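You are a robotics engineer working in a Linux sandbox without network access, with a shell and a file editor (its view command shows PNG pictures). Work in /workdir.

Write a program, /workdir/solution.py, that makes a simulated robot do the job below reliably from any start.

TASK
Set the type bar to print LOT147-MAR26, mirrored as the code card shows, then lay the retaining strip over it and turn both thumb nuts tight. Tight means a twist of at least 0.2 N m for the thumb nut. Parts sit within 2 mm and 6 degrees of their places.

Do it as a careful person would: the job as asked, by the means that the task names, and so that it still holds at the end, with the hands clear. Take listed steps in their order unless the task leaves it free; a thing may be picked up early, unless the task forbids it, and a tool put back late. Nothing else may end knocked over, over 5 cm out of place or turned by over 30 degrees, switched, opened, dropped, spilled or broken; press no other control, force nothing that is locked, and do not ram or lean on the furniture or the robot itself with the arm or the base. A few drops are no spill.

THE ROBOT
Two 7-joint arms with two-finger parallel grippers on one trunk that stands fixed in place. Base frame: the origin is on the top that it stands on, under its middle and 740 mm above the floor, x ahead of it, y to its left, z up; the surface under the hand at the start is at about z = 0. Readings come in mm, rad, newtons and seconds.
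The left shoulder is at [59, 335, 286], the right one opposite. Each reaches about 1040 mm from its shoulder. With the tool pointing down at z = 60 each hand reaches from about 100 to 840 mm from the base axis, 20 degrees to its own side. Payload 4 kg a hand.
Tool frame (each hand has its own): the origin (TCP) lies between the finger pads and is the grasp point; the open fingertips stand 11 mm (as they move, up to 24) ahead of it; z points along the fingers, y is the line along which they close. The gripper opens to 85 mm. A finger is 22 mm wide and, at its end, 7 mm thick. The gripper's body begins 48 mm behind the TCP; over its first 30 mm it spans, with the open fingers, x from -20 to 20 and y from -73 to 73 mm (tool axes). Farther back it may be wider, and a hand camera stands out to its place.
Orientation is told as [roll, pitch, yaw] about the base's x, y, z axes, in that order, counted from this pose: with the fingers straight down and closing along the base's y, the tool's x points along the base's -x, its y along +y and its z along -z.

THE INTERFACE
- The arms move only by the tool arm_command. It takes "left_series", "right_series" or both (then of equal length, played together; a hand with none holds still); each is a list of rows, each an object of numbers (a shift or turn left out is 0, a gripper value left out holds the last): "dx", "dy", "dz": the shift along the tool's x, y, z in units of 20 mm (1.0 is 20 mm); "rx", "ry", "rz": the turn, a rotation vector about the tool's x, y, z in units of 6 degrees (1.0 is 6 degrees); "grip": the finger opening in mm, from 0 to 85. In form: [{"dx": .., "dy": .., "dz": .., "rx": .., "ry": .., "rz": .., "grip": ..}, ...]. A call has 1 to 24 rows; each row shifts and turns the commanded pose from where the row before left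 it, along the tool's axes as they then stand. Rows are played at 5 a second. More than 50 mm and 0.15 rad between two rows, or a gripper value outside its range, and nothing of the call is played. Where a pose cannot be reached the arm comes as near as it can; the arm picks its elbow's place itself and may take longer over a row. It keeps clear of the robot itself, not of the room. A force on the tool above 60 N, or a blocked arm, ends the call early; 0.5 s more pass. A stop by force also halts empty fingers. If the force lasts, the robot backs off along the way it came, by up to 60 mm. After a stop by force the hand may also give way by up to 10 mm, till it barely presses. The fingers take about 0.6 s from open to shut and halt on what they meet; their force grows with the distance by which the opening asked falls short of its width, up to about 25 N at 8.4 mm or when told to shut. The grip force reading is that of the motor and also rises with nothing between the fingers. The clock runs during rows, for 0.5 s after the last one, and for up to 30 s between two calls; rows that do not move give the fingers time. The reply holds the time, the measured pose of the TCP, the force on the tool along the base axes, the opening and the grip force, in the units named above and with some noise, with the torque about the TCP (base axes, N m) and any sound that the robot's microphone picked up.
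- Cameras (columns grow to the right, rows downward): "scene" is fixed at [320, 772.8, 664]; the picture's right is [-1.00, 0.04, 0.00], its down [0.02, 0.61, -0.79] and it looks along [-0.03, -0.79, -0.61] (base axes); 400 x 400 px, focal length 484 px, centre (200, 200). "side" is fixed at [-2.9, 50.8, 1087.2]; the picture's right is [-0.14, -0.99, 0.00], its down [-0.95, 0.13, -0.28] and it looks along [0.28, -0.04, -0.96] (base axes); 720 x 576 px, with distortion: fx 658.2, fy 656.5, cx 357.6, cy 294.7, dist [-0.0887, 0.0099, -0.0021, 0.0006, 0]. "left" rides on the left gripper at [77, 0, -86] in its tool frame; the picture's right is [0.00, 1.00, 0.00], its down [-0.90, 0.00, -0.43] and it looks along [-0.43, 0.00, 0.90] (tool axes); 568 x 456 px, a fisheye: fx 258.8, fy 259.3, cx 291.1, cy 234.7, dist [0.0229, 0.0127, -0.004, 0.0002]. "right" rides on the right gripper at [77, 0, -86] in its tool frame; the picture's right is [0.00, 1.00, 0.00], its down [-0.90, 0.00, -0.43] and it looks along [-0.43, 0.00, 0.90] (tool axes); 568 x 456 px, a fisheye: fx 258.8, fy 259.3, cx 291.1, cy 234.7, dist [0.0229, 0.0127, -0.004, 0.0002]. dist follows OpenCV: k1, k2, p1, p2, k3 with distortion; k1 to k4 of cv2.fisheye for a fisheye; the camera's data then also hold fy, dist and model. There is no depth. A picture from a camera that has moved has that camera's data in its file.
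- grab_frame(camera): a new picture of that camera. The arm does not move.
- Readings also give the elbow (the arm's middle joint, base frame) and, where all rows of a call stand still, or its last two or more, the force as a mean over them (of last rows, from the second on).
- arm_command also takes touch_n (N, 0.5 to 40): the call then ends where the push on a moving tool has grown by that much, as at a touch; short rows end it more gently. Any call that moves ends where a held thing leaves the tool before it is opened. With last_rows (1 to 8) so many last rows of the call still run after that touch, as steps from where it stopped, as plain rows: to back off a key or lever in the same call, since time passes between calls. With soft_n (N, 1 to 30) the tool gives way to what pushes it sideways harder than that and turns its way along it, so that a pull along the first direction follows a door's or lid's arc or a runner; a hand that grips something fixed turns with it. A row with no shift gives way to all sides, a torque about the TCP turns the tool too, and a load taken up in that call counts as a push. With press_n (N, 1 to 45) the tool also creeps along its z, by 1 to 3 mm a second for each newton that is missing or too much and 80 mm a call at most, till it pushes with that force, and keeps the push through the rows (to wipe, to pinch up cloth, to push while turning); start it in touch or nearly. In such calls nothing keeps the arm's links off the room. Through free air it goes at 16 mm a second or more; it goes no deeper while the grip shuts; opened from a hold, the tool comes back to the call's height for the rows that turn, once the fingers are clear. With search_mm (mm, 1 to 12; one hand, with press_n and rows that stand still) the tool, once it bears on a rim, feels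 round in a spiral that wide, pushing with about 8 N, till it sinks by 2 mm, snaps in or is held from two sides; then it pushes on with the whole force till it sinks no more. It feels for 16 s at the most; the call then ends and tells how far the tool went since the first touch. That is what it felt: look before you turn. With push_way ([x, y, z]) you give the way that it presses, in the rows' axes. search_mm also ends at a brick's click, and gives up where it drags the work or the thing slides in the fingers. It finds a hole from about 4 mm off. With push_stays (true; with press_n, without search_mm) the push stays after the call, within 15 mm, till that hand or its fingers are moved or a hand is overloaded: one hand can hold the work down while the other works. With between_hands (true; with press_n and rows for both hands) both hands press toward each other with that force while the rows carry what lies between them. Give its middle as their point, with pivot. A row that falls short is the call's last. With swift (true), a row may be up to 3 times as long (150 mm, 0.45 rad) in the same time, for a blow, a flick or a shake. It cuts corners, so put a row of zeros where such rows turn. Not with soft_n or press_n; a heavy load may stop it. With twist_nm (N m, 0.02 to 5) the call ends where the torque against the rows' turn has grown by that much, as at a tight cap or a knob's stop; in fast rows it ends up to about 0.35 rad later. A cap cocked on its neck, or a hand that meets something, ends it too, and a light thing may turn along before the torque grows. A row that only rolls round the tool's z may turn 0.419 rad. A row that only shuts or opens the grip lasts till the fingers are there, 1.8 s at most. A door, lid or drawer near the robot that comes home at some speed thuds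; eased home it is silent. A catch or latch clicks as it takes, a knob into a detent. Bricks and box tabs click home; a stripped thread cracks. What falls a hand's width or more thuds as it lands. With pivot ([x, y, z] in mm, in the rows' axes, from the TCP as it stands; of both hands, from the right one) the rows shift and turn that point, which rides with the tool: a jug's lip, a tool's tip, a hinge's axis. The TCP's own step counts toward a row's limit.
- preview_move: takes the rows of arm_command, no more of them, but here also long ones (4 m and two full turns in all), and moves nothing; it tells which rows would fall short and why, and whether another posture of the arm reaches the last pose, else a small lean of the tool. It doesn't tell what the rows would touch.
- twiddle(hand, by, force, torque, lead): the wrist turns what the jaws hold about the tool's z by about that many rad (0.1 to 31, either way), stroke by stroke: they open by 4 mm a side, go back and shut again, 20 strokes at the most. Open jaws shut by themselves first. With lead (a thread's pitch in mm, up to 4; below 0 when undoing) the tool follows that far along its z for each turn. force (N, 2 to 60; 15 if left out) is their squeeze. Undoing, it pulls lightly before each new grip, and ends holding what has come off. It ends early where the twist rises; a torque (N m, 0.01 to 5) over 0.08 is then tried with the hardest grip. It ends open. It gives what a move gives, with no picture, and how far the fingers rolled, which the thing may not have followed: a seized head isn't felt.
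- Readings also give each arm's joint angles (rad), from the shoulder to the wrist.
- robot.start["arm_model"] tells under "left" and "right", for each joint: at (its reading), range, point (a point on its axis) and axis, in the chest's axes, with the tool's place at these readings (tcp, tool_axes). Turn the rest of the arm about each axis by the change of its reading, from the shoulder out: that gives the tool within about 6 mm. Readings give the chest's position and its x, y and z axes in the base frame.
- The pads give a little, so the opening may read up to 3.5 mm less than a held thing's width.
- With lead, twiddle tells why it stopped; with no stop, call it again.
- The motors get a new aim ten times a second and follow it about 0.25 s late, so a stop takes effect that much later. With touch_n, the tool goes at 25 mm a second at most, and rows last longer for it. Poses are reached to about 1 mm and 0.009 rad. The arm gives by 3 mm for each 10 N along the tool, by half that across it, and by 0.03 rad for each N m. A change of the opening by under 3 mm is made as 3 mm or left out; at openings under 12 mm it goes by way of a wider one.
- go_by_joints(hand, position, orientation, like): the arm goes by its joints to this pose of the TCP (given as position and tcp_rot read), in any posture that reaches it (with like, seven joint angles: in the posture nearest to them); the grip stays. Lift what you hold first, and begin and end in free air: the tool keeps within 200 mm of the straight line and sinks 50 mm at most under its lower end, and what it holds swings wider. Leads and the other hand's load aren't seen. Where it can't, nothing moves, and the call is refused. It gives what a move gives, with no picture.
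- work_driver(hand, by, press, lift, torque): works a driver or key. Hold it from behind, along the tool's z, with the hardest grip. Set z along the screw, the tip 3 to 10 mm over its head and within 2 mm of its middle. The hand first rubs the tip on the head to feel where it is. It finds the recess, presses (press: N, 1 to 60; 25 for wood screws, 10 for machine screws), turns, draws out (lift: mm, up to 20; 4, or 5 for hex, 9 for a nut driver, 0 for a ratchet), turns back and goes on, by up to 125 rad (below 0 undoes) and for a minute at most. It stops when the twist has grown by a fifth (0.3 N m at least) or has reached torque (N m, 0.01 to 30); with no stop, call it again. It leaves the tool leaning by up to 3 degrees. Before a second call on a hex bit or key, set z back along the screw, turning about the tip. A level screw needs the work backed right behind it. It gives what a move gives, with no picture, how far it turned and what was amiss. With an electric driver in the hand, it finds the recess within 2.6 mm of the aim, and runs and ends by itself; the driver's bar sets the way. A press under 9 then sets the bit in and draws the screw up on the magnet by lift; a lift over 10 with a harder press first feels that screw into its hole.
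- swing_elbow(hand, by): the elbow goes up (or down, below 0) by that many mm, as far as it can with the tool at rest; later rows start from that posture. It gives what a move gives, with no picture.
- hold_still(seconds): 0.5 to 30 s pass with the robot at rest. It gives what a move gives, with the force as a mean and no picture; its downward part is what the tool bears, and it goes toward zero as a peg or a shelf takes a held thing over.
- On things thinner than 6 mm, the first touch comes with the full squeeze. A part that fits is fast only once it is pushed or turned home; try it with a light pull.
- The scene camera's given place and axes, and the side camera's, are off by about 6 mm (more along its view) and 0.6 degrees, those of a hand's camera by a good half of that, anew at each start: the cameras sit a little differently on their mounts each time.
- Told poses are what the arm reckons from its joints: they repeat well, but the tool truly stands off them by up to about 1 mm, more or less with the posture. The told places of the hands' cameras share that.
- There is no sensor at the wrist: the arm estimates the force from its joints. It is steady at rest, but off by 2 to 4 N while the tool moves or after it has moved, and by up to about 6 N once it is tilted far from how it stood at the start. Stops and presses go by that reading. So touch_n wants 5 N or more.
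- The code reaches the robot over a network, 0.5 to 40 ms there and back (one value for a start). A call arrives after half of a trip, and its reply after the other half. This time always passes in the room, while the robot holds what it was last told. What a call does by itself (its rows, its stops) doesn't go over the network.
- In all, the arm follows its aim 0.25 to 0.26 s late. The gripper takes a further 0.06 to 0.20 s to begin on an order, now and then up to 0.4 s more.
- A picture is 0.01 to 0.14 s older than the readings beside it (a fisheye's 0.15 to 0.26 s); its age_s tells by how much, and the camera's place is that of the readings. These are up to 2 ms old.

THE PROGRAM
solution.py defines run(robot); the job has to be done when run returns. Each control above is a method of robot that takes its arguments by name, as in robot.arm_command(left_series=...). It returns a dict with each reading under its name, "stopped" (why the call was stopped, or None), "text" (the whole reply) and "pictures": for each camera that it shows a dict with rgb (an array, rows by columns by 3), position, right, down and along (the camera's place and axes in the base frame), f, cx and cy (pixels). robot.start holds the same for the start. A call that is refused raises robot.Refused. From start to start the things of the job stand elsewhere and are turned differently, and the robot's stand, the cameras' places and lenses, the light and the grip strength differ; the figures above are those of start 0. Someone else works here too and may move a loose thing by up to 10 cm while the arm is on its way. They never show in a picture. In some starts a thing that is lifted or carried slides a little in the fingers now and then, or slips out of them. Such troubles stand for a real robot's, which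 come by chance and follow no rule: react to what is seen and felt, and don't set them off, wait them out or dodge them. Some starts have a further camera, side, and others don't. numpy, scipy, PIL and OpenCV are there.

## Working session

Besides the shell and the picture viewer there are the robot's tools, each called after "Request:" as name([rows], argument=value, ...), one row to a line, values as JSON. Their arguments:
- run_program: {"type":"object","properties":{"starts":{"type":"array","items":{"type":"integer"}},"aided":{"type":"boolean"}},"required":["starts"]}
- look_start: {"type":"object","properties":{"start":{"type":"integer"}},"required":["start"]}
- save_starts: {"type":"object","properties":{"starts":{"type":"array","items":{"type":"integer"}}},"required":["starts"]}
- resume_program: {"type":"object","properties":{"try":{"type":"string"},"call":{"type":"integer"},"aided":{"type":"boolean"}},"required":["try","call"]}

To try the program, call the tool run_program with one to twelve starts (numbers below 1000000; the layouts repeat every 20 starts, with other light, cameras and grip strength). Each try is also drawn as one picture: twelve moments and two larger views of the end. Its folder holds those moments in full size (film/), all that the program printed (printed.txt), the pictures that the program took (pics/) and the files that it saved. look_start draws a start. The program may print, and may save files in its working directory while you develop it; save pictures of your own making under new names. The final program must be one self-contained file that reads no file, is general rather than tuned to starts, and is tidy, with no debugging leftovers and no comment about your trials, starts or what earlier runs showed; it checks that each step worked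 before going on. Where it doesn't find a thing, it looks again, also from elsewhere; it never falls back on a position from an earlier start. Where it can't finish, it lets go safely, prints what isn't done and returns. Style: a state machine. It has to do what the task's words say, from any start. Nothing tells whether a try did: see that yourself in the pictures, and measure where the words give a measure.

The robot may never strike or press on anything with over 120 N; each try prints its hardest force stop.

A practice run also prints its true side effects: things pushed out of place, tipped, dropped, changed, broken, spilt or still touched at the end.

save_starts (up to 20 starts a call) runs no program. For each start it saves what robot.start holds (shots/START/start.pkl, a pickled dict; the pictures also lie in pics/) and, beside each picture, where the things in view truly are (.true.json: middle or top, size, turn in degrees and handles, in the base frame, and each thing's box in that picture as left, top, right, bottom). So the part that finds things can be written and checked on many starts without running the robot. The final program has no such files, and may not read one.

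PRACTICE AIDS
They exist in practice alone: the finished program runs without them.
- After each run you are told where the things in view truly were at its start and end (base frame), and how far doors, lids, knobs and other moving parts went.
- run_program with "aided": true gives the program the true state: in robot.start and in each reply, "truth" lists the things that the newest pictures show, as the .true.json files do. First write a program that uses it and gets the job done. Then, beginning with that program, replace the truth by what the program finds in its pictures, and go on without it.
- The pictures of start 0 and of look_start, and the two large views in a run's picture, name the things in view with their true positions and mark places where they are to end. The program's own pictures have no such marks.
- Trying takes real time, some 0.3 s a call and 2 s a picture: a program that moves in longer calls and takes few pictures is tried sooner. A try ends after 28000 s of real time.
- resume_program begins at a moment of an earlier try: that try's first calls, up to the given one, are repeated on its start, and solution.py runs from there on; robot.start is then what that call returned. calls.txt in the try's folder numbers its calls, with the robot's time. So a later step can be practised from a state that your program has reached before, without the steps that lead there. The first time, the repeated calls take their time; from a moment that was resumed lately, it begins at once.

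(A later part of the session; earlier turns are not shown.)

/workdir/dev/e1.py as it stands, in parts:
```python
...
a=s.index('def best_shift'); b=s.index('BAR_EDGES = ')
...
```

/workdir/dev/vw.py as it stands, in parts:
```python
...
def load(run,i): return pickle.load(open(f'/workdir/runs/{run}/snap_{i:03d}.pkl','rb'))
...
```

Request:
run_program(starts=[52,49], aided=true)

```text
start 52: the program ran to its end; ended at 823 s after 474 calls; force stops 0; side effects: none; picture: runs/016_start52/film.png
truly, at the start (base frame, mm): letter l slug middle [431.0, -296.0, 21.0], turned -103.0 degrees; letter o slug middle [375.0, -280.0, 21.0], turned -110.0 degrees; letter t slug middle [371.0, 206.0, 21.0], turned 92.0 degrees; figure one slug middle [429.0, 163.0, 21.0], turned -88.0 degrees; figure four slug middle [352.0, -365.0, 21.0], turned -108.0 degrees; figure seven slug middle [371.0, 250.0, 21.0], turned -93.0 degrees; dash slug middle [428.0, 295.0, 21.0], turned -84.0 degrees; letter m slug middle [429.0, 207.0, 21.0], turned -93.0 degrees; letter a slug middle [370.0, 294.0, 21.0], turned -86.0 degrees; letter r slug middle [443.0, -253.0, 21.0], turned 79.0 degrees; figure two slug middle [387.0, -238.0, 21.0], turned 77.0 degrees; figure six slug middle [429.0, 251.0, 21.0], turned -86.0 degrees; retaining strip middle [445.0, -50.0, 16.0], turned -90.0 degrees; thumb nut middle [264.0, 224.0, 6.0], turned 88.0 degrees; thumb nut middle [317.0, 39.0, 6.0], turned 52.0 degrees; code card middle [613.0, 176.0, 133.0], turned -88.0 degrees
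truly, at the end (base frame, mm): letter l slug middle [431.0, -296.0, 21.0], turned -103.0 degrees; letter o slug middle [375.0, -280.0, 21.0], turned -110.0 degrees; letter t slug middle [371.0, 206.0, 21.0], turned 92.0 degrees; figure one slug middle [429.0, 163.0, 21.0], turned -88.0 degrees; figure four slug middle [352.0, -365.0, 21.0], turned -108.0 degrees; figure seven slug middle [371.0, 250.0, 21.0], turned -93.0 degrees; dash slug middle [428.0, 295.0, 21.0], turned -84.0 degrees; letter m slug middle [429.0, 207.0, 21.0], turned -93.0 degrees; letter a slug middle [370.0, 294.0, 21.0], turned -86.0 degrees; letter r slug middle [443.0, -253.0, 21.0], turned 79.0 degrees; figure two slug middle [387.0, -238.0, 21.0], turned 77.0 degrees; figure six slug middle [429.0, 251.0, 21.0], turned -86.0 degrees; retaining strip middle [266.0, -50.0, 38.0], turned -90.0 degrees; thumb nut middle [266.0, -177.0, 60.0], turned 92.0 degrees; thumb nut middle [265.0, -174.0, 48.0], turned -22.0 degrees; figure five slug middle [419.0, -338.0, 21.0], turned -110.0 degrees
the right thumb nut has moved
the right thumb nut does not get tight
the right thumb nut did not go in
row 1 steps farther than a row can; nothing moved
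the right thumb nut is not in sight
the right thumb nut is not in sight
the right thumb nut is not in sight
the right thumb nut is not in sight
the right thumb nut is not in sight
the right thumb nut is not in sight
the right thumb nut is not in sight
the right thumb nut is not in sight
the right thumb nut is not in sight
the right thumb nut is not in sight
the right thumb nut is not in sight
Not done: right thumb nut, left thumb nut

start 49: the program ran to its end; ended at 579 s after 424 calls; force stops 0; side effects: none; picture: runs/016_start49/film.png
truly, at the start (base frame, mm): letter l slug middle [381.0, -331.0, 21.0], turned -68.0 degrees; letter o slug middle [327.0, -350.0, 21.0], turned -75.0 degrees; letter t slug middle [382.0, 206.0, 21.0], turned 87.0 degrees; figure one slug middle [437.0, 158.0, 21.0], turned -93.0 degrees; figure four slug middle [356.0, -433.0, 21.0], turned -73.0 degrees; figure seven slug middle [385.0, 250.0, 21.0], turned -98.0 degrees; dash slug middle [445.0, 290.0, 21.0], turned -89.0 degrees; letter m slug middle [440.0, 202.0, 21.0], turned -98.0 degrees; letter a slug middle [388.0, 294.0, 21.0], turned -91.0 degrees; letter r slug middle [367.0, -289.0, 21.0], turned 114.0 degrees; figure two slug middle [312.0, -308.0, 21.0], turned 112.0 degrees; figure six slug middle [443.0, 246.0, 21.0], turned -91.0 degrees; retaining strip middle [445.0, -50.0, 16.0], turned -90.0 degrees; thumb nut middle [516.0, 62.0, 6.0], turned -136.0 degrees; thumb nut middle [521.0, -102.0, 6.0], turned -131.0 degrees; type leaflet middle [679.0, -285.0, 133.0], turned -85.0 degrees
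truly, at the end (base frame, mm): letter l slug middle [381.0, -331.0, 21.0], turned -68.0 degrees; letter o slug middle [327.0, -350.0, 21.0], turned -75.0 degrees; letter t slug middle [382.0, 206.0, 21.0], turned 87.0 degrees; figure one slug middle [437.0, 158.0, 21.0], turned -93.0 degrees; figure four slug middle [356.0, -433.0, 21.0], turned -73.0 degrees; figure seven slug middle [385.0, 250.0, 21.0], turned -98.0 degrees; dash slug middle [445.0, 290.0, 21.0], turned -89.0 degrees; letter m slug middle [440.0, 202.0, 21.0], turned -98.0 degrees; letter a slug middle [388.0, 294.0, 21.0], turned -91.0 degrees; letter r slug middle [367.0, -289.0, 21.0], turned 114.0 degrees; figure two slug middle [312.0, -308.0, 21.0], turned 112.0 degrees; figure six slug middle [443.0, 246.0, 21.0], turned -91.0 degrees; retaining strip middle [265.0, -50.0, 38.0], turned -90.0 degrees; thumb nut middle [265.0, 74.0, 48.0], turned 172.0 degrees; thumb nut middle [265.0, -174.0, 48.0], turned 178.0 degrees; letter f slug middle [341.0, -391.0, 21.0], turned -70.0 degrees
Done: the type is set and clamped.
```

```bash
cd /workdir; grep -nE "^   S|twiddle|put_in|!!" runs/016_start52/log.txt | cut -c1-220 | head -75
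```

```text
10:39 v18 t97 c0 r put_in:retaining strip 
20:62 v26 t123 c0 r put_in:right thumb nut 
21:   S 74.4 ([-3.1, 1.6, 1.2], 0.12, 25.5, 21.4) ([0.1, -1.7, -2.8], 0.09, 25.5, np.float64(-0.6)) open -0.03 [([265.0, -174.0, 54.0], -48.0, 0)] {}
22:   S 74.2 ([-1.8, -0.4, 2.2], 0.05, 25.5, 22.0) ([3.9, -0.3, 0.6], 0.07, 25.5, np.float64(-0.3)) open 0.19 [([265.0, -174.0, 54.0], -114.0, 0)] {}
23:   S 74.0 ([-3.5, 2.0, 1.9], 0.22, 25.5, 21.6) ([1.3, 2.0, 1.0], 0.26, 25.5, np.float64(-0.4)) open 0.12 [([265.0, -174.0, 54.0], 177.0, 0)] {}
24:   S 73.8 ([-2.4, 0.3, 1.5], 0.16, 25.5, 21.4) ([0.0, 1.0, 1.4], 0.13, 25.5, np.float64(-0.4)) open 0.2 [([265.0, -174.0, 54.0], 112.0, 0)] {}
25:   S 73.6 ([-2.2, 0.4, 1.5], 0.27, 25.5, 21.4) ([0.6, 1.2, 0.7], 0.11, 25.5, np.float64(-0.4)) open 0.1 [([265.0, -174.0, 53.0], 42.0, 0)] {}
26:   S 73.4 ([-2.0, 0.5, 1.4], 0.1, 25.5, 22.4) ([1.5, 0.8, 1.5], 0.16, 25.5, np.float64(-0.3)) open 0.14 [([265.0, -174.0, 53.0], -24.0, 0)] {}
27:   S 73.2 ([-1.2, 0.4, 1.9], 0.2, 25.5, 21.8) ([1.2, 2.4, 1.1], 0.13, 25.5, np.float64(-0.5)) open 0.11 [([265.0, -174.0, 53.0], -93.0, 0)] {}
28:   S 73.0 ([-1.3, 0.4, 2.1], 0.16, 25.5, 21.6) ([1.2, 1.7, 1.4], 0.19, 25.5, np.float64(-0.1)) open 0.22 [([265.0, -174.0, 53.0], -159.0, 0)] {}
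29:   S 72.9 ([-3.4, 0.8, 1.4], 0.22, 25.5, 21.8) ([2.0, 1.3, 1.2], 0.22, 25.5, np.float64(-0.4)) open 0.19 [([265.0, -174.0, 53.0], 132.0, 0)] {}
30:   S 72.7 ([-1.2, -0.4, 2.0], 0.21, 25.5, 21.7) ([1.1, 0.5, 1.6], 0.04, 25.5, np.float64(-0.5)) open 0.01 [([265.0, -174.0, 52.0], 66.0, 0)] {}
31:   S 72.5 ([-2.0, 1.4, 1.2], 0.07, 25.5, 21.7) ([1.6, 0.1, 1.2], 0.16, 25.5, np.float64(-0.2)) open 0.12 [([265.0, -174.0, 52.0], -3.0, 0)] {}
32:   S 72.3 ([-1.9, -0.1, 0.3], 0.14, 25.5, 21.9) ([2.0, 0.4, 2.3], 0.23, 25.5, np.float64(-0.4)) open -0.03 [([265.0, -174.0, 52.0], -69.0, 0)] {}
33:   S 72.1 ([-1.1, 0.8, 1.2], 0.1, 25.5, 22.2) ([2.2, 0.2, 1.0], 0.14, 25.5, np.float64(-0.3)) open 0.26 [([265.0, -174.0, 52.0], -138.0, 0)] {}
34:   S 71.9 ([-3.0, 1.0, 2.1], 0.23, 25.5, 22.0) ([1.8, -0.4, 1.5], 0.33, 25.5, np.float64(-0.4)) open 0.15 [([265.0, -174.0, 52.0], 157.0, 0)] {}
35:   S 71.7 ([-2.8, 0.6, 1.5], 0.24, 25.5, 21.3) ([1.4, 1.5, 1.4], 0.14, 25.5, np.float64(-0.4)) open 0.18 [([265.0, -174.0, 52.0], 87.0, 0)] {}
36:   S 71.5 ([-3.0, 0.4, 1.7], 0.24, 25.5, 22.0) ([2.0, 0.9, 0.0], 0.02, 25.5, np.float64(-0.4)) open 0.25 [([265.0, -174.0, 51.0], 22.0, 0)] {}
37:   S 71.3 ([-3.4, 0.3, 1.4], 0.28, 25.5, 22.3) ([3.1, -0.9, 1.1], 0.16, 25.5, np.float64(-0.1)) open 0.15 [([265.0, -174.0, 51.0], -47.0, 0)] {}
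38:   S 71.1 ([-2.1, -0.2, 2.3], 0.14, 25.5, 22.6) ([1.2, 1.0, 0.6], 0.17, 25.5, np.float64(-0.5)) open 0.11 [([265.0, -174.0, 51.0], -113.0, 0)] {}
39:   S 70.9 ([-3.2, -0.7, 2.3], 0.09, 25.5, 21.0) ([1.5, 1.6, 1.4], 0.1, 25.5, np.float64(-0.3)) open 0.13 [([265.0, -174.0, 51.0], 177.0, 0)] {}
40:   S 70.7 ([-2.2, -0.2, 2.5], 0.12, 25.5, 21.9) ([1.8, 0.6, 1.7], 0.42, 25.5, np.float64(-0.4)) open 0.19 [([265.0, -174.0, 51.0], 111.0, 0)] {}
41:   S 70.5 ([-1.4, 0.4, 1.0], 0.24, 25.5, 21.3) ([2.1, 0.7, 1.8], 0.16, 25.5, np.float64(-0.5)) open 0.12 [([265.0, -174.0, 50.0], 42.0, 0)] {}
42:   S 70.3 ([-3.6, -0.1, 0.5], 0.19, 25.5, 21.5) ([1.1, 1.1, -0.2], -0.02, 25.5, np.float64(-0.3)) open 0.31 [([265.0, -174.0, 50.0], -23.0, 0)] {}
43:   S 70.1 ([-3.0, 0.4, 2.0], 0.36, 25.5, 22.1) ([1.3, 0.5, 0.8], 0.27, 25.5, np.float64(-0.4)) open 0.09 [([265.0, -174.0, 50.0], -92.0, 0)] {}
44:   S 69.9 ([-3.2, 1.1, 1.5], 0.06, 25.5, 21.9) ([-0.4, 1.9, 0.9], 0.21, 25.5, np.float64(-0.2)) open 0.11 [([265.0, -174.0, 50.0], -157.0, 0)] {}
45:   S 69.7 ([-3.7, 0.0, 3.8], 0.08, 25.5, 21.7) ([1.6, 1.3, -0.6], -0.03, 25.5, np.float64(-0.3)) open -0.05 [([265.0, -174.0, 50.0], 133.0, 0)] {}
46:   S 69.5 ([-2.4, 0.3, 2.2], -0.02, 25.5, 22.1) ([-0.2, 0.1, 0.1], 0.22, 25.5, np.float64(-0.1)) open 0.0 [([265.0, -174.0, 49.0], 67.0, 0)] {}
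47:   S 69.4 ([-2.2, -0.1, 1.3], 0.11, 25.5, 21.4) ([0.6, 0.2, 0.3], 0.16, 25.5, np.float64(-0.1)) open 0.16 [([265.0, -174.0, 49.0], -2.0, 0)] {}
48:   S 69.2 ([-1.8, 0.0, 1.4], 0.21, 25.5, 21.7) ([0.5, 1.6, -2.9], 0.06, 25.5, np.float64(0.0)) open 0.13 [([265.0, -174.0, 49.0], -67.0, 0)] {}
49:   S 69.0 ([-2.4, 0.9, 2.2], 0.13, 25.5, 21.6) ([1.2, 0.4, 1.3], 0.26, 25.5, np.float64(-0.6)) open 0.14 [([265.0, -174.0, 49.0], -137.0, 0)] {}
50:   S 68.8 ([-2.7, 0.0, 1.5], 0.12, 25.5, 21.8) ([-1.0, 1.3, 0.5], 0.05, 25.5, np.float64(-0.2)) open 0.3 [([265.0, -174.0, 49.0], 157.0, 0)] {}
51:   S 68.6 ([-2.0, -1.1, 0.9], 0.25, 25.5, 22.1) ([1.0, -0.6, -3.6], 0.1, 25.5, np.float64(-0.1)) open 0.43 [([265.0, -174.0, 49.0], 88.0, 0)] {}
52:   S 68.6 ([-0.7, -0.7, 0.3], 0.36, 25.5, 21.6) ([1.9, 0.3, 1.2], 0.24, 25.5, np.float64(-0.4)) open 0.11 [([265.0, -174.0, 48.0], 22.0, 0)] {}
53:   S 68.6 ([-2.7, -0.2, 1.4], 0.09, 25.5, 21.6) ([1.0, 1.6, 0.1], 0.03, 25.9, np.float64(-0.4)) open 0.34 [([265.0, -174.0, 48.0], -12.0, 0)] {}
54:   S 68.6 ([-1.3, -0.7, 1.2], 0.33, 25.9, 21.6) ([0.9, 1.2, 1.7], 0.06, 25.9, np.float64(-0.3)) open 0.06 [([265.0, -174.0, 48.0], -13.0, 0)] {}
55:   S 68.6 ([-3.6, 0.2, 1.1], 0.04, 25.9, 21.4) ([1.6, 2.5, -0.8], 0.31, 25.9, np.float64(-0.3)) open 0.11 [([265.0, -174.0, 48.0], -13.0, 0)] {}
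56:   S 68.6 ([-1.7, 1.5, 1.0], -0.01, 25.9, 21.4) ([1.9, 1.2, 0.4], 0.12, 25.9, np.float64(-0.3)) open -0.02 [([265.0, -174.0, 48.0], -14.0, 0)] {}
57:   S 68.6 ([-2.9, -0.8, 0.6], 0.09, 25.9, 21.7) ([1.1, 0.8, 1.9], 0.35, 25.9, np.float64(-0.3)) open 0.15 [([265.0, -174.0, 48.0], -14.0, 0)] {}
58:      call 213 twiddle r [265.6, -172.5, 69.9] F [-0.7, 1.9, 0.5] w 38.8  {'fingers rolled': 0.995, 'strokes': 1} 
59:   S 68.6 ([-2.2, -0.6, 0.4], 0.02, 25.9, 21.7) ([2.5, 2.9, -0.8], 0.17, 25.9, np.float64(-0.3)) open 0.1 [([265.0, -174.0, 48.0], -16.0, 0)] {}
60:   S 68.6 ([-1.8, 1.4, 1.0], 0.18, 25.5, 21.4) ([1.6, 0.1, 1.0], 0.12, 25.9, np.float64(-0.3)) open 0.1 [([265.0, -174.0, 48.0], -17.0, 0)] {}
61:   S 68.6 ([-3.0, -1.3, 0.7], 0.19, 25.5, 22.1) ([1.8, 0.2, 0.6], 0.28, 25.9, np.float64(-0.3)) open 0.03 [([265.0, -174.0, 48.0], -17.0, 0)] {}
62:   S 68.6 ([-2.8, 0.3, 2.0], -0.04, 25.5, 21.4) ([1.1, 0.7, 1.1], 0.24, 25.5, np.float64(-0.3)) open 0.18 [([265.0, -174.0, 48.0], -19.0, 0)] {}
63:      call 231 twiddle r [264.9, -174.3, 68.0] F [-0.1, 1.2, 0.1] w 38.8  {'fingers rolled': 0.995, 'strokes': 2} 
64:   S 68.6 ([-2.7, 1.2, -0.6], 0.12, 25.5, 22.0) ([-1.1, 2.4, 1.3], 0.25, 25.5, np.float64(-0.2)) open 0.08 [([265.0, -174.0, 48.0], -19.0, 0)] {}
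65:   S 68.6 ([-2.1, -0.1, 1.9], 0.09, 25.5, 21.6) ([0.8, 0.2, -0.2], 0.11, 25.5, np.float64(-0.2)) open 0.24 [([265.0, -174.0, 48.0], -19.0, 0)] {}
66:   S 68.6 ([-2.9, -0.7, 2.9], 0.24, 25.5, 21.5) ([0.9, -0.4, 0.5], 0.4, 25.5, np.float64(-0.2)) open -0.01 [([265.0, -174.0, 48.0], -19.0, 0)] {}
67:   S 68.6 ([-1.9, -0.3, 1.0], 0.06, 25.5, 21.5) ([1.8, -0.4, 0.3], 0.08, 25.5, np.float64(-0.3)) open 0.14 [([265.0, -174.0, 48.0], -20.0, 0)] {}
68:      call 249 twiddle r [265.1, -174.1, 67.8] F [-0.8, 0.9, -0.1] w 38.8  {'fingers rolled': 0.995, 'strokes': 2} 
69:   S 68.6 ([-2.7, -0.1, 0.7], 0.11, 25.5, 21.6) ([1.5, 1.5, 0.5], 0.08, 25.5, np.float64(-0.5)) open 0.29 [([265.0, -174.0, 48.0], -20.0, 0)] {}
70:   S 68.6 ([-2.2, -0.3, 0.7], 0.29, 25.5, 21.5) ([-0.2, 1.2, 0.0], 0.09, 25.5, np.float64(-0.4)) open 0.26 [([265.0, -174.0, 48.0], -20.0, 0)] {}
71:   S 68.6 ([-2.8, -1.0, 2.3], 0.27, 25.5, 21.6) ([2.5, 2.7, 1.1], -0.02, 25.5, np.float64(-0.4)) open 0.03 [([265.0, -174.0, 48.0], -20.0, 0)] {}
72:   S 68.6 ([-2.4, 0.4, 0.8], 0.03, 25.5, 21.8) ([0.6, 1.2, -0.4], 0.23, 25.5, np.float64(-0.3)) open 0.16 [([265.0, -174.0, 48.0], -21.0, 0)] {}
73:      call 267 twiddle r [265.2, -173.8, 68.0] F [0.5, 1.7, 1.6] w 38.8  {'fingers rolled': 0.995, 'strokes': 2} 
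74:   S 68.6 ([-3.2, 0.4, 2.1], 0.15, 25.5, 22.2) ([1.4, -0.2, 1.4], 0.28, 25.5, np.float64(0.0)) open 0.13 [([265.0, -174.0, 48.0], -21.0, 0)] {}
75:   S 68.6 ([-2.2, 0.4, 1.6], 0.18, 25.5, 21.5) ([0.2, 2.8, -0.1], 0.15, 25.5, np.float64(0.0)) open 0.28 [([265.0, -174.0, 48.0], -21.0, 0)] {}
76:   S 68.6 ([-2.2, -0.8, 2.4], 0.3, 25.5, 21.8) ([1.1, 2.8, 0.6], 0.19, 25.5, np.float64(0.1)) open 0.12 [([265.0, -174.0, 48.0], -21.0, 0)] {}
77:   S 68.6 ([-3.6, 0.6, 1.8], 0.11, 25.5, 22.0) ([1.2, 0.8, 0.0], 0.0, 25.5, np.float64(0.0)) open 0.05 [([265.0, -174.0, 48.0], -21.0, 0)] {}
78:      call 285 twiddle r [265.4, -173.0, 68.7] F [0.3, 1.4, 1.0] w 39.2  {'fingers rolled': 0.995, 'strokes': 1} 
79:   S 68.6 ([-2.2, -0.1, 1.4], 0.24, 25.5, 21.3) ([4.8, 0.7, 0.2], 0.12, 25.5, np.float64(-0.2)) open 0.08 [([265.0, -174.0, 48.0], -22.0, 0)] {}
80:   S 68.6 ([0.1, 2.2, 0.9], 0.11, 25.5, 22.3) ([2.8, 0.5, 0.0], 0.18, 25.5, np.float64(0.1)) open 0.08 [([265.0, -174.0, 48.0], -22.0, 0)] {}
81:   S 68.6 ([0.6, 1.5, 1.7], 0.08, 25.5, 22.0) ([2.0, 0.2, 0.4], 0.34, 25.5, np.float64(-0.4)) open 0.21 [([265.0, -174.0, 48.0], -22.0, 0)] {}
82:   S 68.6 ([0.2, 1.9, 1.3], 0.31, 25.5, 21.7) ([3.3, 0.1, 1.0], 0.23, 25.5, np.float64(-0.4)) open 0.11 [([265.0, -174.0, 48.0], -22.0, 0)] {}
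83:      call 303 twiddle r [264.6, -173.2, 68.7] F [-0.1, 1.3, 0.7] w 39.2  {'fingers rolled': 0.995, 'strokes': 1} 
84:   !! Trouble('the right thumb nut does not get tight')
99:   !! Trouble('the right thumb nut did not go in')
100:327 v34 t529 c0 r put_in:right thumb nut 
110:347 v38 t563 c0 r put_in:right thumb nut 
111:   !! Refused('row 1 steps farther than a row can; nothing moved')
116:   !! Trouble('the right thumb nut is not in sight')
121:   !! Trouble('the right thumb nut is not in sight')
126:   !! Trouble('the right thumb nut is not in sight')
131:   !! Trouble('the right thumb nut is not in sight')
136:   !! Trouble('the right thumb nut is not in sight')
```

```bash
cd /workdir; sed -n 205,214p runs/016_start52/calls.txt; grep -nE "^   S|twiddle|put_in|!!" runs/016_start49/log.txt | cut -c1-200 | sed -n 30,50p; for r in runs/015_*; do echo -n "$r "; done; echo
cat > solution.py <<'EOF'
import numpy as np, math
from scipy.spatial.transform import Rotation
TD=np.diag([-1.0,1.0,-1.0])
H='right'
def run(robot):
    r=robot.start
    def pose(r): return np.array(r[H+'_position']),Rotation.from_euler('xyz',r[H+'_tcp_rot']).as_matrix()@TD
    p0,R0=pose(r)
    def cmd(rows,**k): return robot.arm_command(**{H+'_series':rows},**k)
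    def ang(r): return Rotation.from_matrix(R0.T@pose(r)[1]).as_rotvec(degrees=True)[2]
    def back(r):
        r=cmd([{'grip':33}])
        p,R=pose(r); a=Rotation.from_matrix(R.T@R0).as_rotvec(degrees=True); d=(p0-p)@R
        n=max(1,math.ceil(abs(a[2])/20))
        r=cmd([{'rz':float(a[2]/6/n)}]*n+[{'dx':0}])
        p,R=pose(r); a=Rotation.from_matrix(R.T@R0).as_rotvec(degrees=True); d=(p0-p)@R
        return cmd([dict(zip(('dx','dy','dz','rx','ry','rz'),map(float,[*d/20*0.7,*a/6*0.7])))])
    print(p0,r[H+'_gripper_width'])
    for grip in (0,33):
      for step,n in ((2.8,24),(8,8),(22,3)):
        out=[]
        for th in ((0.12,0.16,0.19,0.22,0.25,0.3) if grip==0 else (0.04,0.08,0.12)):
            cmd([{'grip':grip}])
            r=cmd([{'rz':step/6}]*n,twist_nm=th)
            out.append((th,round(ang(r)) if r['stopped'] else '-'))
            back(r)
        print('grip',grip,'step',step,out)
    for k in range(2):
        cmd([{'grip':0}])
        out=[]
        for i in range(12):
            r=cmd([{'rz':(3 if i else 0)/6}]+[{'dx':0}]*5)
            out.append(r[H+'_ft_torque'][2])
        print('static',out)
        r=back(r)
        print('open',[cmd([{'dx':0}]*5)[H+'_ft_torque'][2] for i in range(6)])
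    print(r['text'])
EOF
```

```text
205 280.3 s arm_command
206 281.8 s arm_command
207 283.5 s arm_command
208 283.5 s grab_frame
209 284.4 s arm_command
210 285.9 s arm_command
211 287.6 s arm_command
212 287.6 s grab_frame
213 295.8 s twiddle
214 298.3 s arm_command
46:   S 69.2 ([0.1, -0.1, -1.6], 0.01, 25.5, 30.5) ([2.7, -1.4, -0.7], -0.05, 25.5, np.float64(-0.5)) open -0.09 [([265.0, -174.0, 49.0], 85.0, 0)] {}
47:   S 69.0 ([0.3, 1.3, -2.1], -0.05, 26.1, 31.1) ([2.7, 1.0, 0.4], -0.07, 25.5, np.float64(-0.4)) open -0.1 [([265.0, -174.0, 49.0], 19.0, 0)] {}
48:   S 68.8 ([-0.6, -0.9, 0.7], -0.02, 25.5, 31.0) ([3.2, -0.4, -2.0], -0.01, 25.5, np.float64(-0.2)) open -0.09 [([265.0, -174.0, 49.0], -50.0, 0)] {}
49:   S 68.6 ([-0.5, 1.1, -1.2], -0.17, 25.5, 30.9) ([2.2, 0.9, -2.1], -0.03, 25.5, np.float64(-0.2)) open -0.16 [([265.0, -174.0, 48.0], -116.0, 0)] {}
50:   S 68.6 ([-0.5, 0.4, -2.1], -0.15, 25.5, 30.9) ([2.1, 1.0, -0.1], 0.23, 25.5, np.float64(0.1)) open -0.06 [([265.0, -174.0, 48.0], -177.0, 0)] {}
51:   S 68.6 ([3.0, -1.7, -3.4], -0.12, 25.5, 31.5) ([3.8, -0.3, -2.2], 0.1, 25.5, np.float64(-0.1)) open -0.12 [([265.0, -174.0, 48.0], -179.0, 0)] {}
52:   S 68.6 ([-1.4, -0.5, 0.3], -0.06, 25.5, 30.8) ([0.1, -1.1, -0.3], 0.11, 25.5, np.float64(-0.0)) open -0.04 [([265.0, -174.0, 48.0], -180.0, 0)] {}
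53:   S 68.6 ([-0.7, 1.5, -1.5], -0.05, 25.5, 30.8) ([2.3, 0.6, -2.0], 0.14, 25.5, np.float64(-0.1)) open 0.05 [([265.0, -174.0, 48.0], 180.0, 0)] {}
54:   S 68.6 ([-1.0, -0.8, 0.1], 0.11, 25.5, 31.1) ([3.4, 0.1, -0.8], 0.11, 25.5, np.float64(-0.1)) open -0.12 [([265.0, -174.0, 48.0], 180.0, 0)] {}
55:   S 68.6 ([-1.2, 1.8, 0.0], -0.04, 25.5, 30.9) ([2.0, 2.0, 0.3], 0.18, 25.5, np.float64(-0.1)) open 0.02 [([265.0, -174.0, 48.0], 179.0, 0)] {}
56:      call 207 twiddle r [264.8, -173.9, 68.0] F [0.3, 1.2, -1.4] w 38.3 the twist at the wrist rose to the torque asked for {'fingers rolled': 0.035, 'strokes': 2} 
57:   S 68.6 ([0.0, 1.8, -2.7], -0.05, 25.5, 30.8) ([3.5, -1.0, -0.6], 0.18, 25.5, np.float64(0.1)) open -0.07 [([265.0, -174.0, 48.0], 179.0, 0)] {}
58:   S 68.6 ([-2.3, -0.5, -2.7], -0.14, 25.5, 31.3) ([1.2, -0.2, -1.9], -0.05, 25.5, np.float64(0.1)) open -0.06 [([265.0, -174.0, 48.0], 179.0, 0)] {}
59:   S 68.6 ([-2.7, -0.4, -0.6], -0.03, 25.5, 30.8) ([2.2, -0.5, -1.5], 0.06, 25.5, np.float64(0.3)) open -0.09 [([265.0, -174.0, 48.0], 178.0, 0)] {}
60:   S 68.6 ([-4.2, -3.0, -2.3], -0.12, 25.5, 31.0) ([1.6, 1.2, -1.4], 0.07, 25.5, np.float64(-0.1)) open -0.13 [([265.0, -174.0, 48.0], 178.0, 0)] {}
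74:236 v27 t330 c0 r put_in:left thumb nut 
75:   S 74.4 ([-1.8, 0.7, 0.0], 0.14, 25.5, 31.5) ([-0.5, 2.3, -1.4], -0.15, 25.5, np.float64(-0.0)) open -0.03 [([265.0, 74.0, 54.0], 130.0, 0)] {}
76:   S 74.2 ([-2.6, 1.6, -2.4], 0.03, 26.1, 30.9) ([-2.8, 1.9, -2.4], 0.01, 25.5, np.float64(-0.2)) open -0.16 [([265.0, 74.0, 54.0], 60.0, 0)] {}
77:   S 74.0 ([-3.7, -1.3, 0.5], -0.12, 26.1, 30.5) ([-4.2, 0.0, 0.1], -0.03, 26.1, np.float64(-0.3)) open 0.0 [([265.0, 74.0, 54.0], -10.0, 0)] {}
78:   S 73.8 ([-4.0, 0.4, -1.1], 0.06, 26.1, 30.8) ([-3.5, -1.8, -0.8], -0.09, 26.1, np.float64(-0.2)) open -0.08 [([265.0, 74.0, 54.0], -80.0, 0)] {}
79:   S 73.6 ([-2.2, -0.2, 0.1], -0.09, 26.1, 31.1) ([-2.6, -0.6, -1.4], -0.1, 26.1, np.float64(-0.3)) open 0.01 [([265.0, 74.0, 53.0], -150.0, 0)] {}
runs/015_start41 runs/015_start44 runs/015_start45 runs/015_start46 runs/015_start47 runs/015_start49 runs/015_start50 runs/015_start51 runs/015_start52 runs/015_start53 runs/015_start54 runs/015_start55 
```

Request:
resume_program(try="016_start52", call=211)

```text
start 52: the program ran to its end; ended at 505 s after 179 calls; force stops 0; side effects: none; picture: runs/017_start52/film.png
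truly, at the start (base frame, mm): letter l slug middle [431.0, -296.0, 21.0], turned -103.0 degrees; letter o slug middle [375.0, -280.0, 21.0], turned -110.0 degrees; letter t slug middle [371.0, 206.0, 21.0], turned 92.0 degrees; figure one slug middle [429.0, 163.0, 21.0], turned -88.0 degrees; figure four slug middle [352.0, -365.0, 21.0], turned -108.0 degrees; figure seven slug middle [371.0, 250.0, 21.0], turned -93.0 degrees; dash slug middle [428.0, 295.0, 21.0], turned -84.0 degrees; letter m slug middle [429.0, 207.0, 21.0], turned -93.0 degrees; letter a slug middle [370.0, 294.0, 21.0], turned -86.0 degrees; letter r slug middle [443.0, -253.0, 21.0], turned 79.0 degrees; figure two slug middle [387.0, -238.0, 21.0], turned 77.0 degrees; figure six slug middle [429.0, 251.0, 21.0], turned -86.0 degrees; retaining strip middle [445.0, -50.0, 16.0], turned -90.0 degrees; thumb nut middle [264.0, 224.0, 6.0], turned 88.0 degrees; thumb nut middle [317.0, 39.0, 6.0], turned 52.0 degrees; code card middle [613.0, 176.0, 133.0], turned -88.0 degrees
truly, at the end (base frame, mm): letter l slug middle [431.0, -296.0, 21.0], turned -103.0 degrees; letter o slug middle [375.0, -280.0, 21.0], turned -110.0 degrees; letter t slug middle [371.0, 206.0, 21.0], turned 92.0 degrees; figure one slug middle [429.0, 163.0, 21.0], turned -88.0 degrees; figure four slug middle [352.0, -365.0, 21.0], turned -108.0 degrees; figure seven slug middle [371.0, 250.0, 21.0], turned -93.0 degrees; dash slug middle [428.0, 295.0, 21.0], turned -84.0 degrees; letter m slug middle [429.0, 207.0, 21.0], turned -93.0 degrees; letter a slug middle [370.0, 294.0, 21.0], turned -86.0 degrees; letter r slug middle [443.0, -253.0, 21.0], turned 79.0 degrees; figure two slug middle [387.0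, -238.0, 21.0], turned 77.0 degrees; figure six slug middle [429.0, 251.0, 21.0], turned -86.0 degrees; retaining strip middle [266.0, -50.0, 38.0], turned -90.0 degrees; thumb nut middle [264.0, 224.0, 6.0], turned 88.0 degrees; thumb nut middle [265.0, -174.0, 48.0], turned -17.0 degrees; letter f slug middle [363.0, -322.0, 21.0], turned -105.0 degrees
[ 265.1 -173.1   69.8] 32.9
grip 0 step 2.8 [(0.12, 1), (0.16, 14), (0.19, 2), (0.22, 41), (0.25, 21), (0.3, '-')]
grip 0 step 8 [(0.12, 1), (0.16, 1), (0.19, 4), (0.22, 20), (0.25, 24), (0.3, 43)]
grip 0 step 22 [(0.12, 0), (0.16, 3), (0.19, 21), (0.22, 20), (0.25, 23), (0.3, '-')]
grip 33 step 2.8 [(0.04, '-'), (0.08, 5), (0.12, 23)]
grip 33 step 8 [(0.04, 2), (0.08, '-'), (0.12, '-')]
grip 33 step 22 [(0.04, 10), (0.08, 37), (0.12, 32)]
static [0.0, 0.15, 0.19, 0.13, 0.17, 0.12, 0.12, 0.22, 0.25, 0.31, 0.23, 0.33]
open [0.27, 0.28, 0.28, 0.28, 0.28, 0.29]
static [0.4, 0.28, 0.28, 0.28, 0.23, 0.12, 0.12, 0.09, 0.23, 0.23, -0.01, 0.17]
open [0.17, 0.17, 0.18, 0.17, 0.17, 0.17]
time: 496.2
left_position: [391.4, 519.8, 330.6]
left_tcp_rot: [-0.002, -0.002, 3.138]
left_ft_force: [0.9, 2.5, -1.3]
left_ft_torque: [-0.52, 0.25, 0.1]
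left_gripper_width: 60.5
left_grasp_force: 0.1
left_joint angles: [0.136, 0.206, 0.82, 1.609, -0.15, 1.393, 0.705]
left_elbow: [150.8, 325.0, 697.1]
right_position: [265.1, -173.9, 70.2]
right_tcp_rot: [0.006, -0.004, -0.961]
right_ft_force: [-0.5, 2.0, 0.9]
right_ft_torque: [-0.27, -0.18, 0.18]
right_gripper_width: 33.6
right_grasp_force: 0.0
right_joint angles: [-0.157, 0.717, -1.164, 2.41, 1.105, 0.747, 0.319]
right_elbow: [326.9, -382.1, 607.1]
right joints allow a turn about the tool's z of: [5.934, -3.142]
chest position: [-0.2, -0.1, 285.7]
chest axes: [[1.0, 0.0, 0.0], [0.0, 1.0, 0.0], [0.0, 0.0, 1.0]]
```

```bash
cd /workdir; cat > solution.py <<'EOF'
import numpy as np, math
from scipy.spatial.transform import Rotation
TD=np.diag([-1.0,1.0,-1.0])
H='right'
def run(robot):
    r=robot.start
    def pose(r): return np.array(r[H+'_position']),Rotation.from_euler('xyz',r[H+'_tcp_rot']).as_matrix()@TD
    p0,R0=pose(r); p0=p0-[0,0.5,1.2]
    def cmd(rows,**k): return robot.arm_command(**{H+'_series':rows},**k)
    def ang(r): return Rotation.from_matrix(R0.T@pose(r)[1]).as_rotvec(degrees=True)[2]
    def back(r):
        r=cmd([{'grip':33}])
        p,R=pose(r); a=Rotation.from_matrix(R.T@R0).as_rotvec(degrees=True); d=(p0-p)@R
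        n=max(1,math.ceil(abs(a[2])/20))
        r=cmd([{'rz':float(a[2]/6/n)}]*n+[{'dx':0}])
        p,R=pose(r); a=Rotation.from_matrix(R.T@R0).as_rotvec(degrees=True); d=(p0-p)@R
        return cmd([dict(zip(('dx','dy','dz','rx','ry','rz'),map(float,[*d/20*0.9,*a/6*0.7])))])
    back(r)
    for key,sg in (('dx',1),('dx',-1),('dz',-1)):
        r=cmd([{'grip':0},{'dx':0},{'dx':0}])
        f0=np.array(r[H+'_ft_force'])
        out=[]
        for i in range(6 if key=='dx' else 6):
            r=cmd([{key:sg*(1.5 if key=='dx' else 2.0)/20}])
            out.append((np.round((np.array(r[H+'_ft_force'])-f0)@R0,1).tolist(),np.round((pose(r)[0]-p0)@R0,1)[0 if key=='dx' else 2].item(),(r['stopped'] or '')[:30]))
        print(key,sg,out)
        print('  rest',[np.round((np.array(cmd([{'dx':0}]*3)[H+'_ft_force'])-f0)@R0,1).tolist() for i in range(3)])
        back(r); back(r)
    for grip in (0,33):
        out=[]
        for th in ((0.15,0.2,0.25,0.3,0.35) if grip==0 else (0.03,0.06,0.1,0.15)):
            hit=0
            for k in range(8):
                cmd([{'grip':grip}])
                r=cmd([{'rz':8/6}]*4,twist_nm=th)
                hit+=bool(r['stopped'])
                back(r)
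            out.append((th,hit))
        print('grip',grip,out)
EOF
```

```text
(no output)
```

Request:
resume_program(try="016_start52", call=211)

```text
start 52: the program ran to its end; ended at 698 s after 411 calls; force stops 0; side effects: none; picture: runs/018_start52/film.png
truly, at the start (base frame, mm): letter l slug middle [431.0, -296.0, 21.0], turned -103.0 degrees; letter o slug middle [375.0, -280.0, 21.0], turned -110.0 degrees; letter t slug middle [371.0, 206.0, 21.0], turned 92.0 degrees; figure one slug middle [429.0, 163.0, 21.0], turned -88.0 degrees; figure four slug middle [352.0, -365.0, 21.0], turned -108.0 degrees; figure seven slug middle [371.0, 250.0, 21.0], turned -93.0 degrees; dash slug middle [428.0, 295.0, 21.0], turned -84.0 degrees; letter m slug middle [429.0, 207.0, 21.0], turned -93.0 degrees; letter a slug middle [370.0, 294.0, 21.0], turned -86.0 degrees; letter r slug middle [443.0, -253.0, 21.0], turned 79.0 degrees; figure two slug middle [387.0, -238.0, 21.0], turned 77.0 degrees; figure six slug middle [429.0, 251.0, 21.0], turned -86.0 degrees; retaining strip middle [445.0, -50.0, 16.0], turned -90.0 degrees; thumb nut middle [264.0, 224.0, 6.0], turned 88.0 degrees; thumb nut middle [317.0, 39.0, 6.0], turned 52.0 degrees; code card middle [613.0, 176.0, 133.0], turned -88.0 degrees
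truly, at the end (base frame, mm): letter l slug middle [431.0, -296.0, 21.0], turned -103.0 degrees; letter o slug middle [375.0, -280.0, 21.0], turned -110.0 degrees; letter t slug middle [371.0, 206.0, 21.0], turned 92.0 degrees; figure one slug middle [429.0, 163.0, 21.0], turned -88.0 degrees; figure four slug middle [352.0, -365.0, 21.0], turned -108.0 degrees; figure seven slug middle [371.0, 250.0, 21.0], turned -93.0 degrees; dash slug middle [428.0, 295.0, 21.0], turned -84.0 degrees; letter m slug middle [429.0, 207.0, 21.0], turned -93.0 degrees; letter a slug middle [370.0, 294.0, 21.0], turned -86.0 degrees; letter r slug middle [443.0, -253.0, 21.0], turned 79.0 degrees; figure two slug middle [387.0, -238.0, 21.0], turned 77.0 degrees; figure six slug middle [429.0, 251.0, 21.0], turned -86.0 degrees; retaining strip middle [266.0, -50.0, 38.0], turned -90.0 degrees; thumb nut middle [264.0, 224.0, 6.0], turned 88.0 degrees; thumb nut middle [265.0, -174.0, 48.0], turned -19.0 degrees; letter f slug middle [363.0, -322.0, 21.0], turned -105.0 degrees
dx 1 [([-2.1, 1.3, 0.4], 0.4, ''), ([-5.6, 0.3, 0.8], 0.6, ''), ([-8.7, 1.6, 0.2], 0.6, ''), ([-10.6, 1.2, 0.0], 0.8, ''), ([-11.4, 2.0, 1.4], 2.8, ''), ([-11.6, 2.4, 2.3], 3.7, '')]
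  rest [[-11.6, 2.3, 2.2], [-11.6, 2.4, 2.3], [-11.3, 2.2, 2.3]]
dx -1 [([2.6, -1.5, -0.4], -0.1, ''), ([4.6, -0.8, 0.8], -0.1, ''), ([8.3, -1.7, 0.7], -0.3, ''), ([9.8, -1.4, 0.6], -0.4, ''), ([11.2, -3.1, -0.0], -1.9, ''), ([11.7, -2.4, -0.0], -2.8, '')]
  rest [[11.8, -2.5, -0.2], [11.6, -2.5, -0.3], [11.6, -2.3, 0.1]]
dz -1 [([1.0, 1.5, 7.8], -0.5, ''), ([0.8, 2.3, 13.3], -1.3, ''), ([1.0, 1.7, 13.7], -3.2, ''), ([-0.0, 1.8, 11.9], -5.3, ''), ([0.2, 1.6, 0.1], -10.3, 'stopped in row 1 (right hand):'), ([-1.4, 1.2, 1.3], -12.3, '')]
  rest [[-1.4, 1.2, 1.3], [-1.3, 1.2, 1.3], [-1.4, 1.2, 1.3]]
grip 0 [(0.15, 6), (0.2, 6), (0.25, 3), (0.3, 0), (0.35, 0)]
grip 33 [(0.03, 4), (0.06, 5), (0.1, 2), (0.15, 0)]
```

```bash
cd /workdir; python - <<'EOF'
import pickle,glob
for f in sorted(glob.glob('runs/016_start49/view_*.pkl'))[-2:]:
    d=pickle.load(open(f,'rb'))
    print([t for t in d['truth'] if 'nut' in t['name']])
EOF
sed -n 178,190p runs/016_start52/calls.txt
cat > solution.py <<'EOF'
import numpy as np, math
from scipy.spatial.transform import Rotation
TD=np.diag([-1.0,1.0,-1.0])
H='right'
def run(robot):
    r=robot.start
    def pose(r): return np.array(r[H+'_position']),Rotation.from_euler('xyz',r[H+'_tcp_rot']).as_matrix()@TD
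    p0,R0=pose(r); print(p0,r[H+'_gripper_width']); p0=np.array([265.1,-173.6,68.6])
    def cmd(rows,**k): return robot.arm_command(**{H+'_series':rows},**k)
    def back(r,off=(0,0,0),rx=0):
        r=cmd([{'grip':33+2*abs(off[1])}])
        R1=R0@Rotation.from_euler('x',rx,degrees=True).as_matrix()
        p,R=pose(r); a=Rotation.from_matrix(R.T@R0).as_rotvec(degrees=True)
        n=max(1,math.ceil(abs(a[2])/20))
        r=cmd([{'rz':float(a[2]/6/n)}]*n+[{'dx':0}])
        p,R=pose(r); a=Rotation.from_matrix(R.T@R0).as_rotvec(degrees=True); d=(p0+R0@np.array(off,float)-p)@R
        return cmd([dict(zip(('dx','dy','dz','rx','ry','rz'),map(float,[*d/20*0.9,*a/6*0.7])))])
    def yaw():
        return [t['yaw'] for t in robot.grab_frame(camera=H)['truth'] if 'nut' in t['name'] and t['centre'][2]>30][0]
    print('start',yaw())
    for f in (2,2,2,5,5,10,10,15,15,20,60):
        r=robot.twiddle(hand=H,by=1.0,force=f,torque=0.07 if f<60 else 0.5)
        print('twiddle',f,yaw(),r['fingers rolled'],r['strokes'],(r['stopped'] or '')[:40]); back(r)
    def strokes(name,n,step,cnt,off=(0,0,0),**k):
        out=[]; r=back(cmd([{'dx':0}]),off)
        for i in range(n):
            cmd([{'grip':0}])
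            r=cmd([{'rz':step/6}]*cnt,pivot=[float(-o) for o in off],**k) if any(off[:2]) else cmd([{'rz':step/6}]*cnt,**k)
            F=np.round(np.array(r[H+'_ft_force'])@pose(r)[1]).tolist(); w=r[H+'_gripper_width']
            back(r,off)
            if i%2: out.append(yaw())
        print(name,out,F,w,r['stopped'])
    strokes('normal',12,23,3)
    strokes('slow',6,2.8,24)
    strokes('swift',4,23,3,swift=True)
    strokes('high',4,8,8,(0,0,-3))
    strokes('low',4,8,8,(0,0,1.5))
    strokes('y+3',4,8,8,(0,3,0))
    strokes('y+5',4,8,8,(0,5,0))
    strokes('x+9',4,6,8,(9,0,0))
    strokes('x+12',4,6,8,(12,0,0))
    strokes('x-12',4,6,8,(-12,0,0))
    strokes('normal',4,8,8)
EOF
```

```text
[{'name': 'thumb nut', 'centre': [517.0, 62.0, 6.0], 'size': [26.0, 26.0, 12.0], 'yaw': -136.0, 'tilt': 0, 'foot_top_z': [0.0, 12.0]}, {'name': 'thumb nut', 'centre': [265.0, -174.0, 48.0], 'size': [26.0, 26.0, 12.0], 'yaw': 178.0, 'tilt': 0, 'foot_top_z': [42.0, 54.0]}]
[{'name': 'thumb nut', 'centre': [265.0, 72.0, 73.0], 'size': [26.0, 26.0, 12.0], 'yaw': -161.0, 'tilt': 0, 'foot_top_z': [67.0, 79.0]}, {'name': 'thumb nut', 'centre': [265.0, -174.0, 48.0], 'size': [26.0, 26.0, 12.0], 'yaw': 178.0, 'tilt': 0, 'foot_top_z': [42.0, 54.0]}]
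178 250.2 s arm_command
179 251.9 s arm_command
180 251.9 s grab_frame
181 253.1 s arm_command
182 254.6 s arm_command
183 256.4 s arm_command
184 256.4 s grab_frame
185 257.4 s arm_command
186 259.6 s arm_command
187 262.6 s arm_command
188 262.6 s grab_frame
189 263.5 s arm_command
190 265.0 s arm_command
```

Request:
resume_program(try="016_start52", call=183, aided=true)

```text
start 52: the program ran to its end; ended at 805 s after 397 calls; force stops 0; side effects: none; picture: runs/019_start52/film.png
truly, at the start (base frame, mm): letter l slug middle [431.0, -296.0, 21.0], turned -103.0 degrees; letter o slug middle [375.0, -280.0, 21.0], turned -110.0 degrees; letter t slug middle [371.0, 206.0, 21.0], turned 92.0 degrees; figure one slug middle [429.0, 163.0, 21.0], turned -88.0 degrees; figure four slug middle [352.0, -365.0, 21.0], turned -108.0 degrees; figure seven slug middle [371.0, 250.0, 21.0], turned -93.0 degrees; dash slug middle [428.0, 295.0, 21.0], turned -84.0 degrees; letter m slug middle [429.0, 207.0, 21.0], turned -93.0 degrees; letter a slug middle [370.0, 294.0, 21.0], turned -86.0 degrees; letter r slug middle [443.0, -253.0, 21.0], turned 79.0 degrees; figure two slug middle [387.0, -238.0, 21.0], turned 77.0 degrees; figure six slug middle [429.0, 251.0, 21.0], turned -86.0 degrees; retaining strip middle [445.0, -50.0, 16.0], turned -90.0 degrees; thumb nut middle [264.0, 224.0, 6.0], turned 88.0 degrees; thumb nut middle [317.0, 39.0, 6.0], turned 52.0 degrees; code card middle [613.0, 176.0, 133.0], turned -88.0 degrees
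truly, at the end (base frame, mm): letter l slug middle [431.0, -296.0, 21.0], turned -103.0 degrees; letter o slug middle [375.0, -280.0, 21.0], turned -110.0 degrees; letter t slug middle [371.0, 206.0, 21.0], turned 92.0 degrees; figure one slug middle [429.0, 163.0, 21.0], turned -88.0 degrees; figure four slug middle [352.0, -365.0, 21.0], turned -108.0 degrees; figure seven slug middle [371.0, 250.0, 21.0], turned -93.0 degrees; dash slug middle [428.0, 295.0, 21.0], turned -84.0 degrees; letter m slug middle [429.0, 207.0, 21.0], turned -93.0 degrees; letter a slug middle [370.0, 294.0, 21.0], turned -86.0 degrees; letter r slug middle [443.0, -253.0, 21.0], turned 79.0 degrees; figure two slug middle [387.0, -238.0, 21.0], turned 77.0 degrees; figure six slug middle [429.0, 251.0, 21.0], turned -86.0 degrees; retaining strip middle [266.0, -50.0, 38.0], turned -90.0 degrees; thumb nut middle [264.0, 224.0, 6.0], turned 88.0 degrees; thumb nut middle [265.0, -174.0, 48.0], turned -12.0 degrees; letter f slug middle [363.0, -322.0, 21.0], turned -105.0 degrees
[ 265.6 -172.9   70. ] 32.9
start 157.0
twiddle 2 100.0 0.995 1 
twiddle 2 43.0 0.995 1 
twiddle 2 4.0 0.541 2 the twist at the wrist rose to the torqu
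twiddle 5 2.0 0.0 2 the twist at the wrist rose to the torqu
twiddle 5 2.0 0.0 2 the twist at the wrist rose to the torqu
twiddle 10 2.0 0.017 2 the twist at the wrist rose to the torqu
twiddle 10 2.0 0.0 2 the twist at the wrist rose to the torqu
twiddle 15 2.0 0.0 2 the twist at the wrist rose to the torqu
twiddle 15 2.0 0.0 2 the twist at the wrist rose to the torqu
twiddle 20 2.0 0.0 2 the twist at the wrist rose to the torqu
twiddle 60 -11.0 0.995 1 
normal [-16.0, -18.0, -18.0, -19.0, -19.0, -19.0] [0.0, -2.0, -0.0] 25.5 None
slow [-20.0, -21.0, -22.0] [0.0, -1.0, -0.0] 25.5 None
swift [-22.0, -22.0] [0.0, -1.0, -1.0] 25.5 None
high [-23.0, -23.0] [0.0, -1.0, -0.0] 25.5 None
low [-24.0, -25.0] [1.0, 1.0, -1.0] 25.9 None
y+3 [-25.0, -26.0] [-2.0, -9.0, -1.0] 25.9 None
y+5 [-26.0, -26.0] [-2.0, -13.0, -2.0] 25.9 None
x+9 [-26.0, -22.0] [-4.0, -13.0, -1.0] 25.5 None
x+12 [-23.0, -23.0] [2.0, -2.0, 0.0] 0.0 stopped in row 8 (right hand): the held thing left the tool; the commanded pose is now the measured one
x-12 [-21.0, -23.0] [-0.0, -0.0, -0.0] 0.0 stopped in row 6 (right hand): the held thing left the tool; the commanded pose is now the measured one
normal [-11.0, -12.0] [3.0, -1.0, -1.0] 25.5 None
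```

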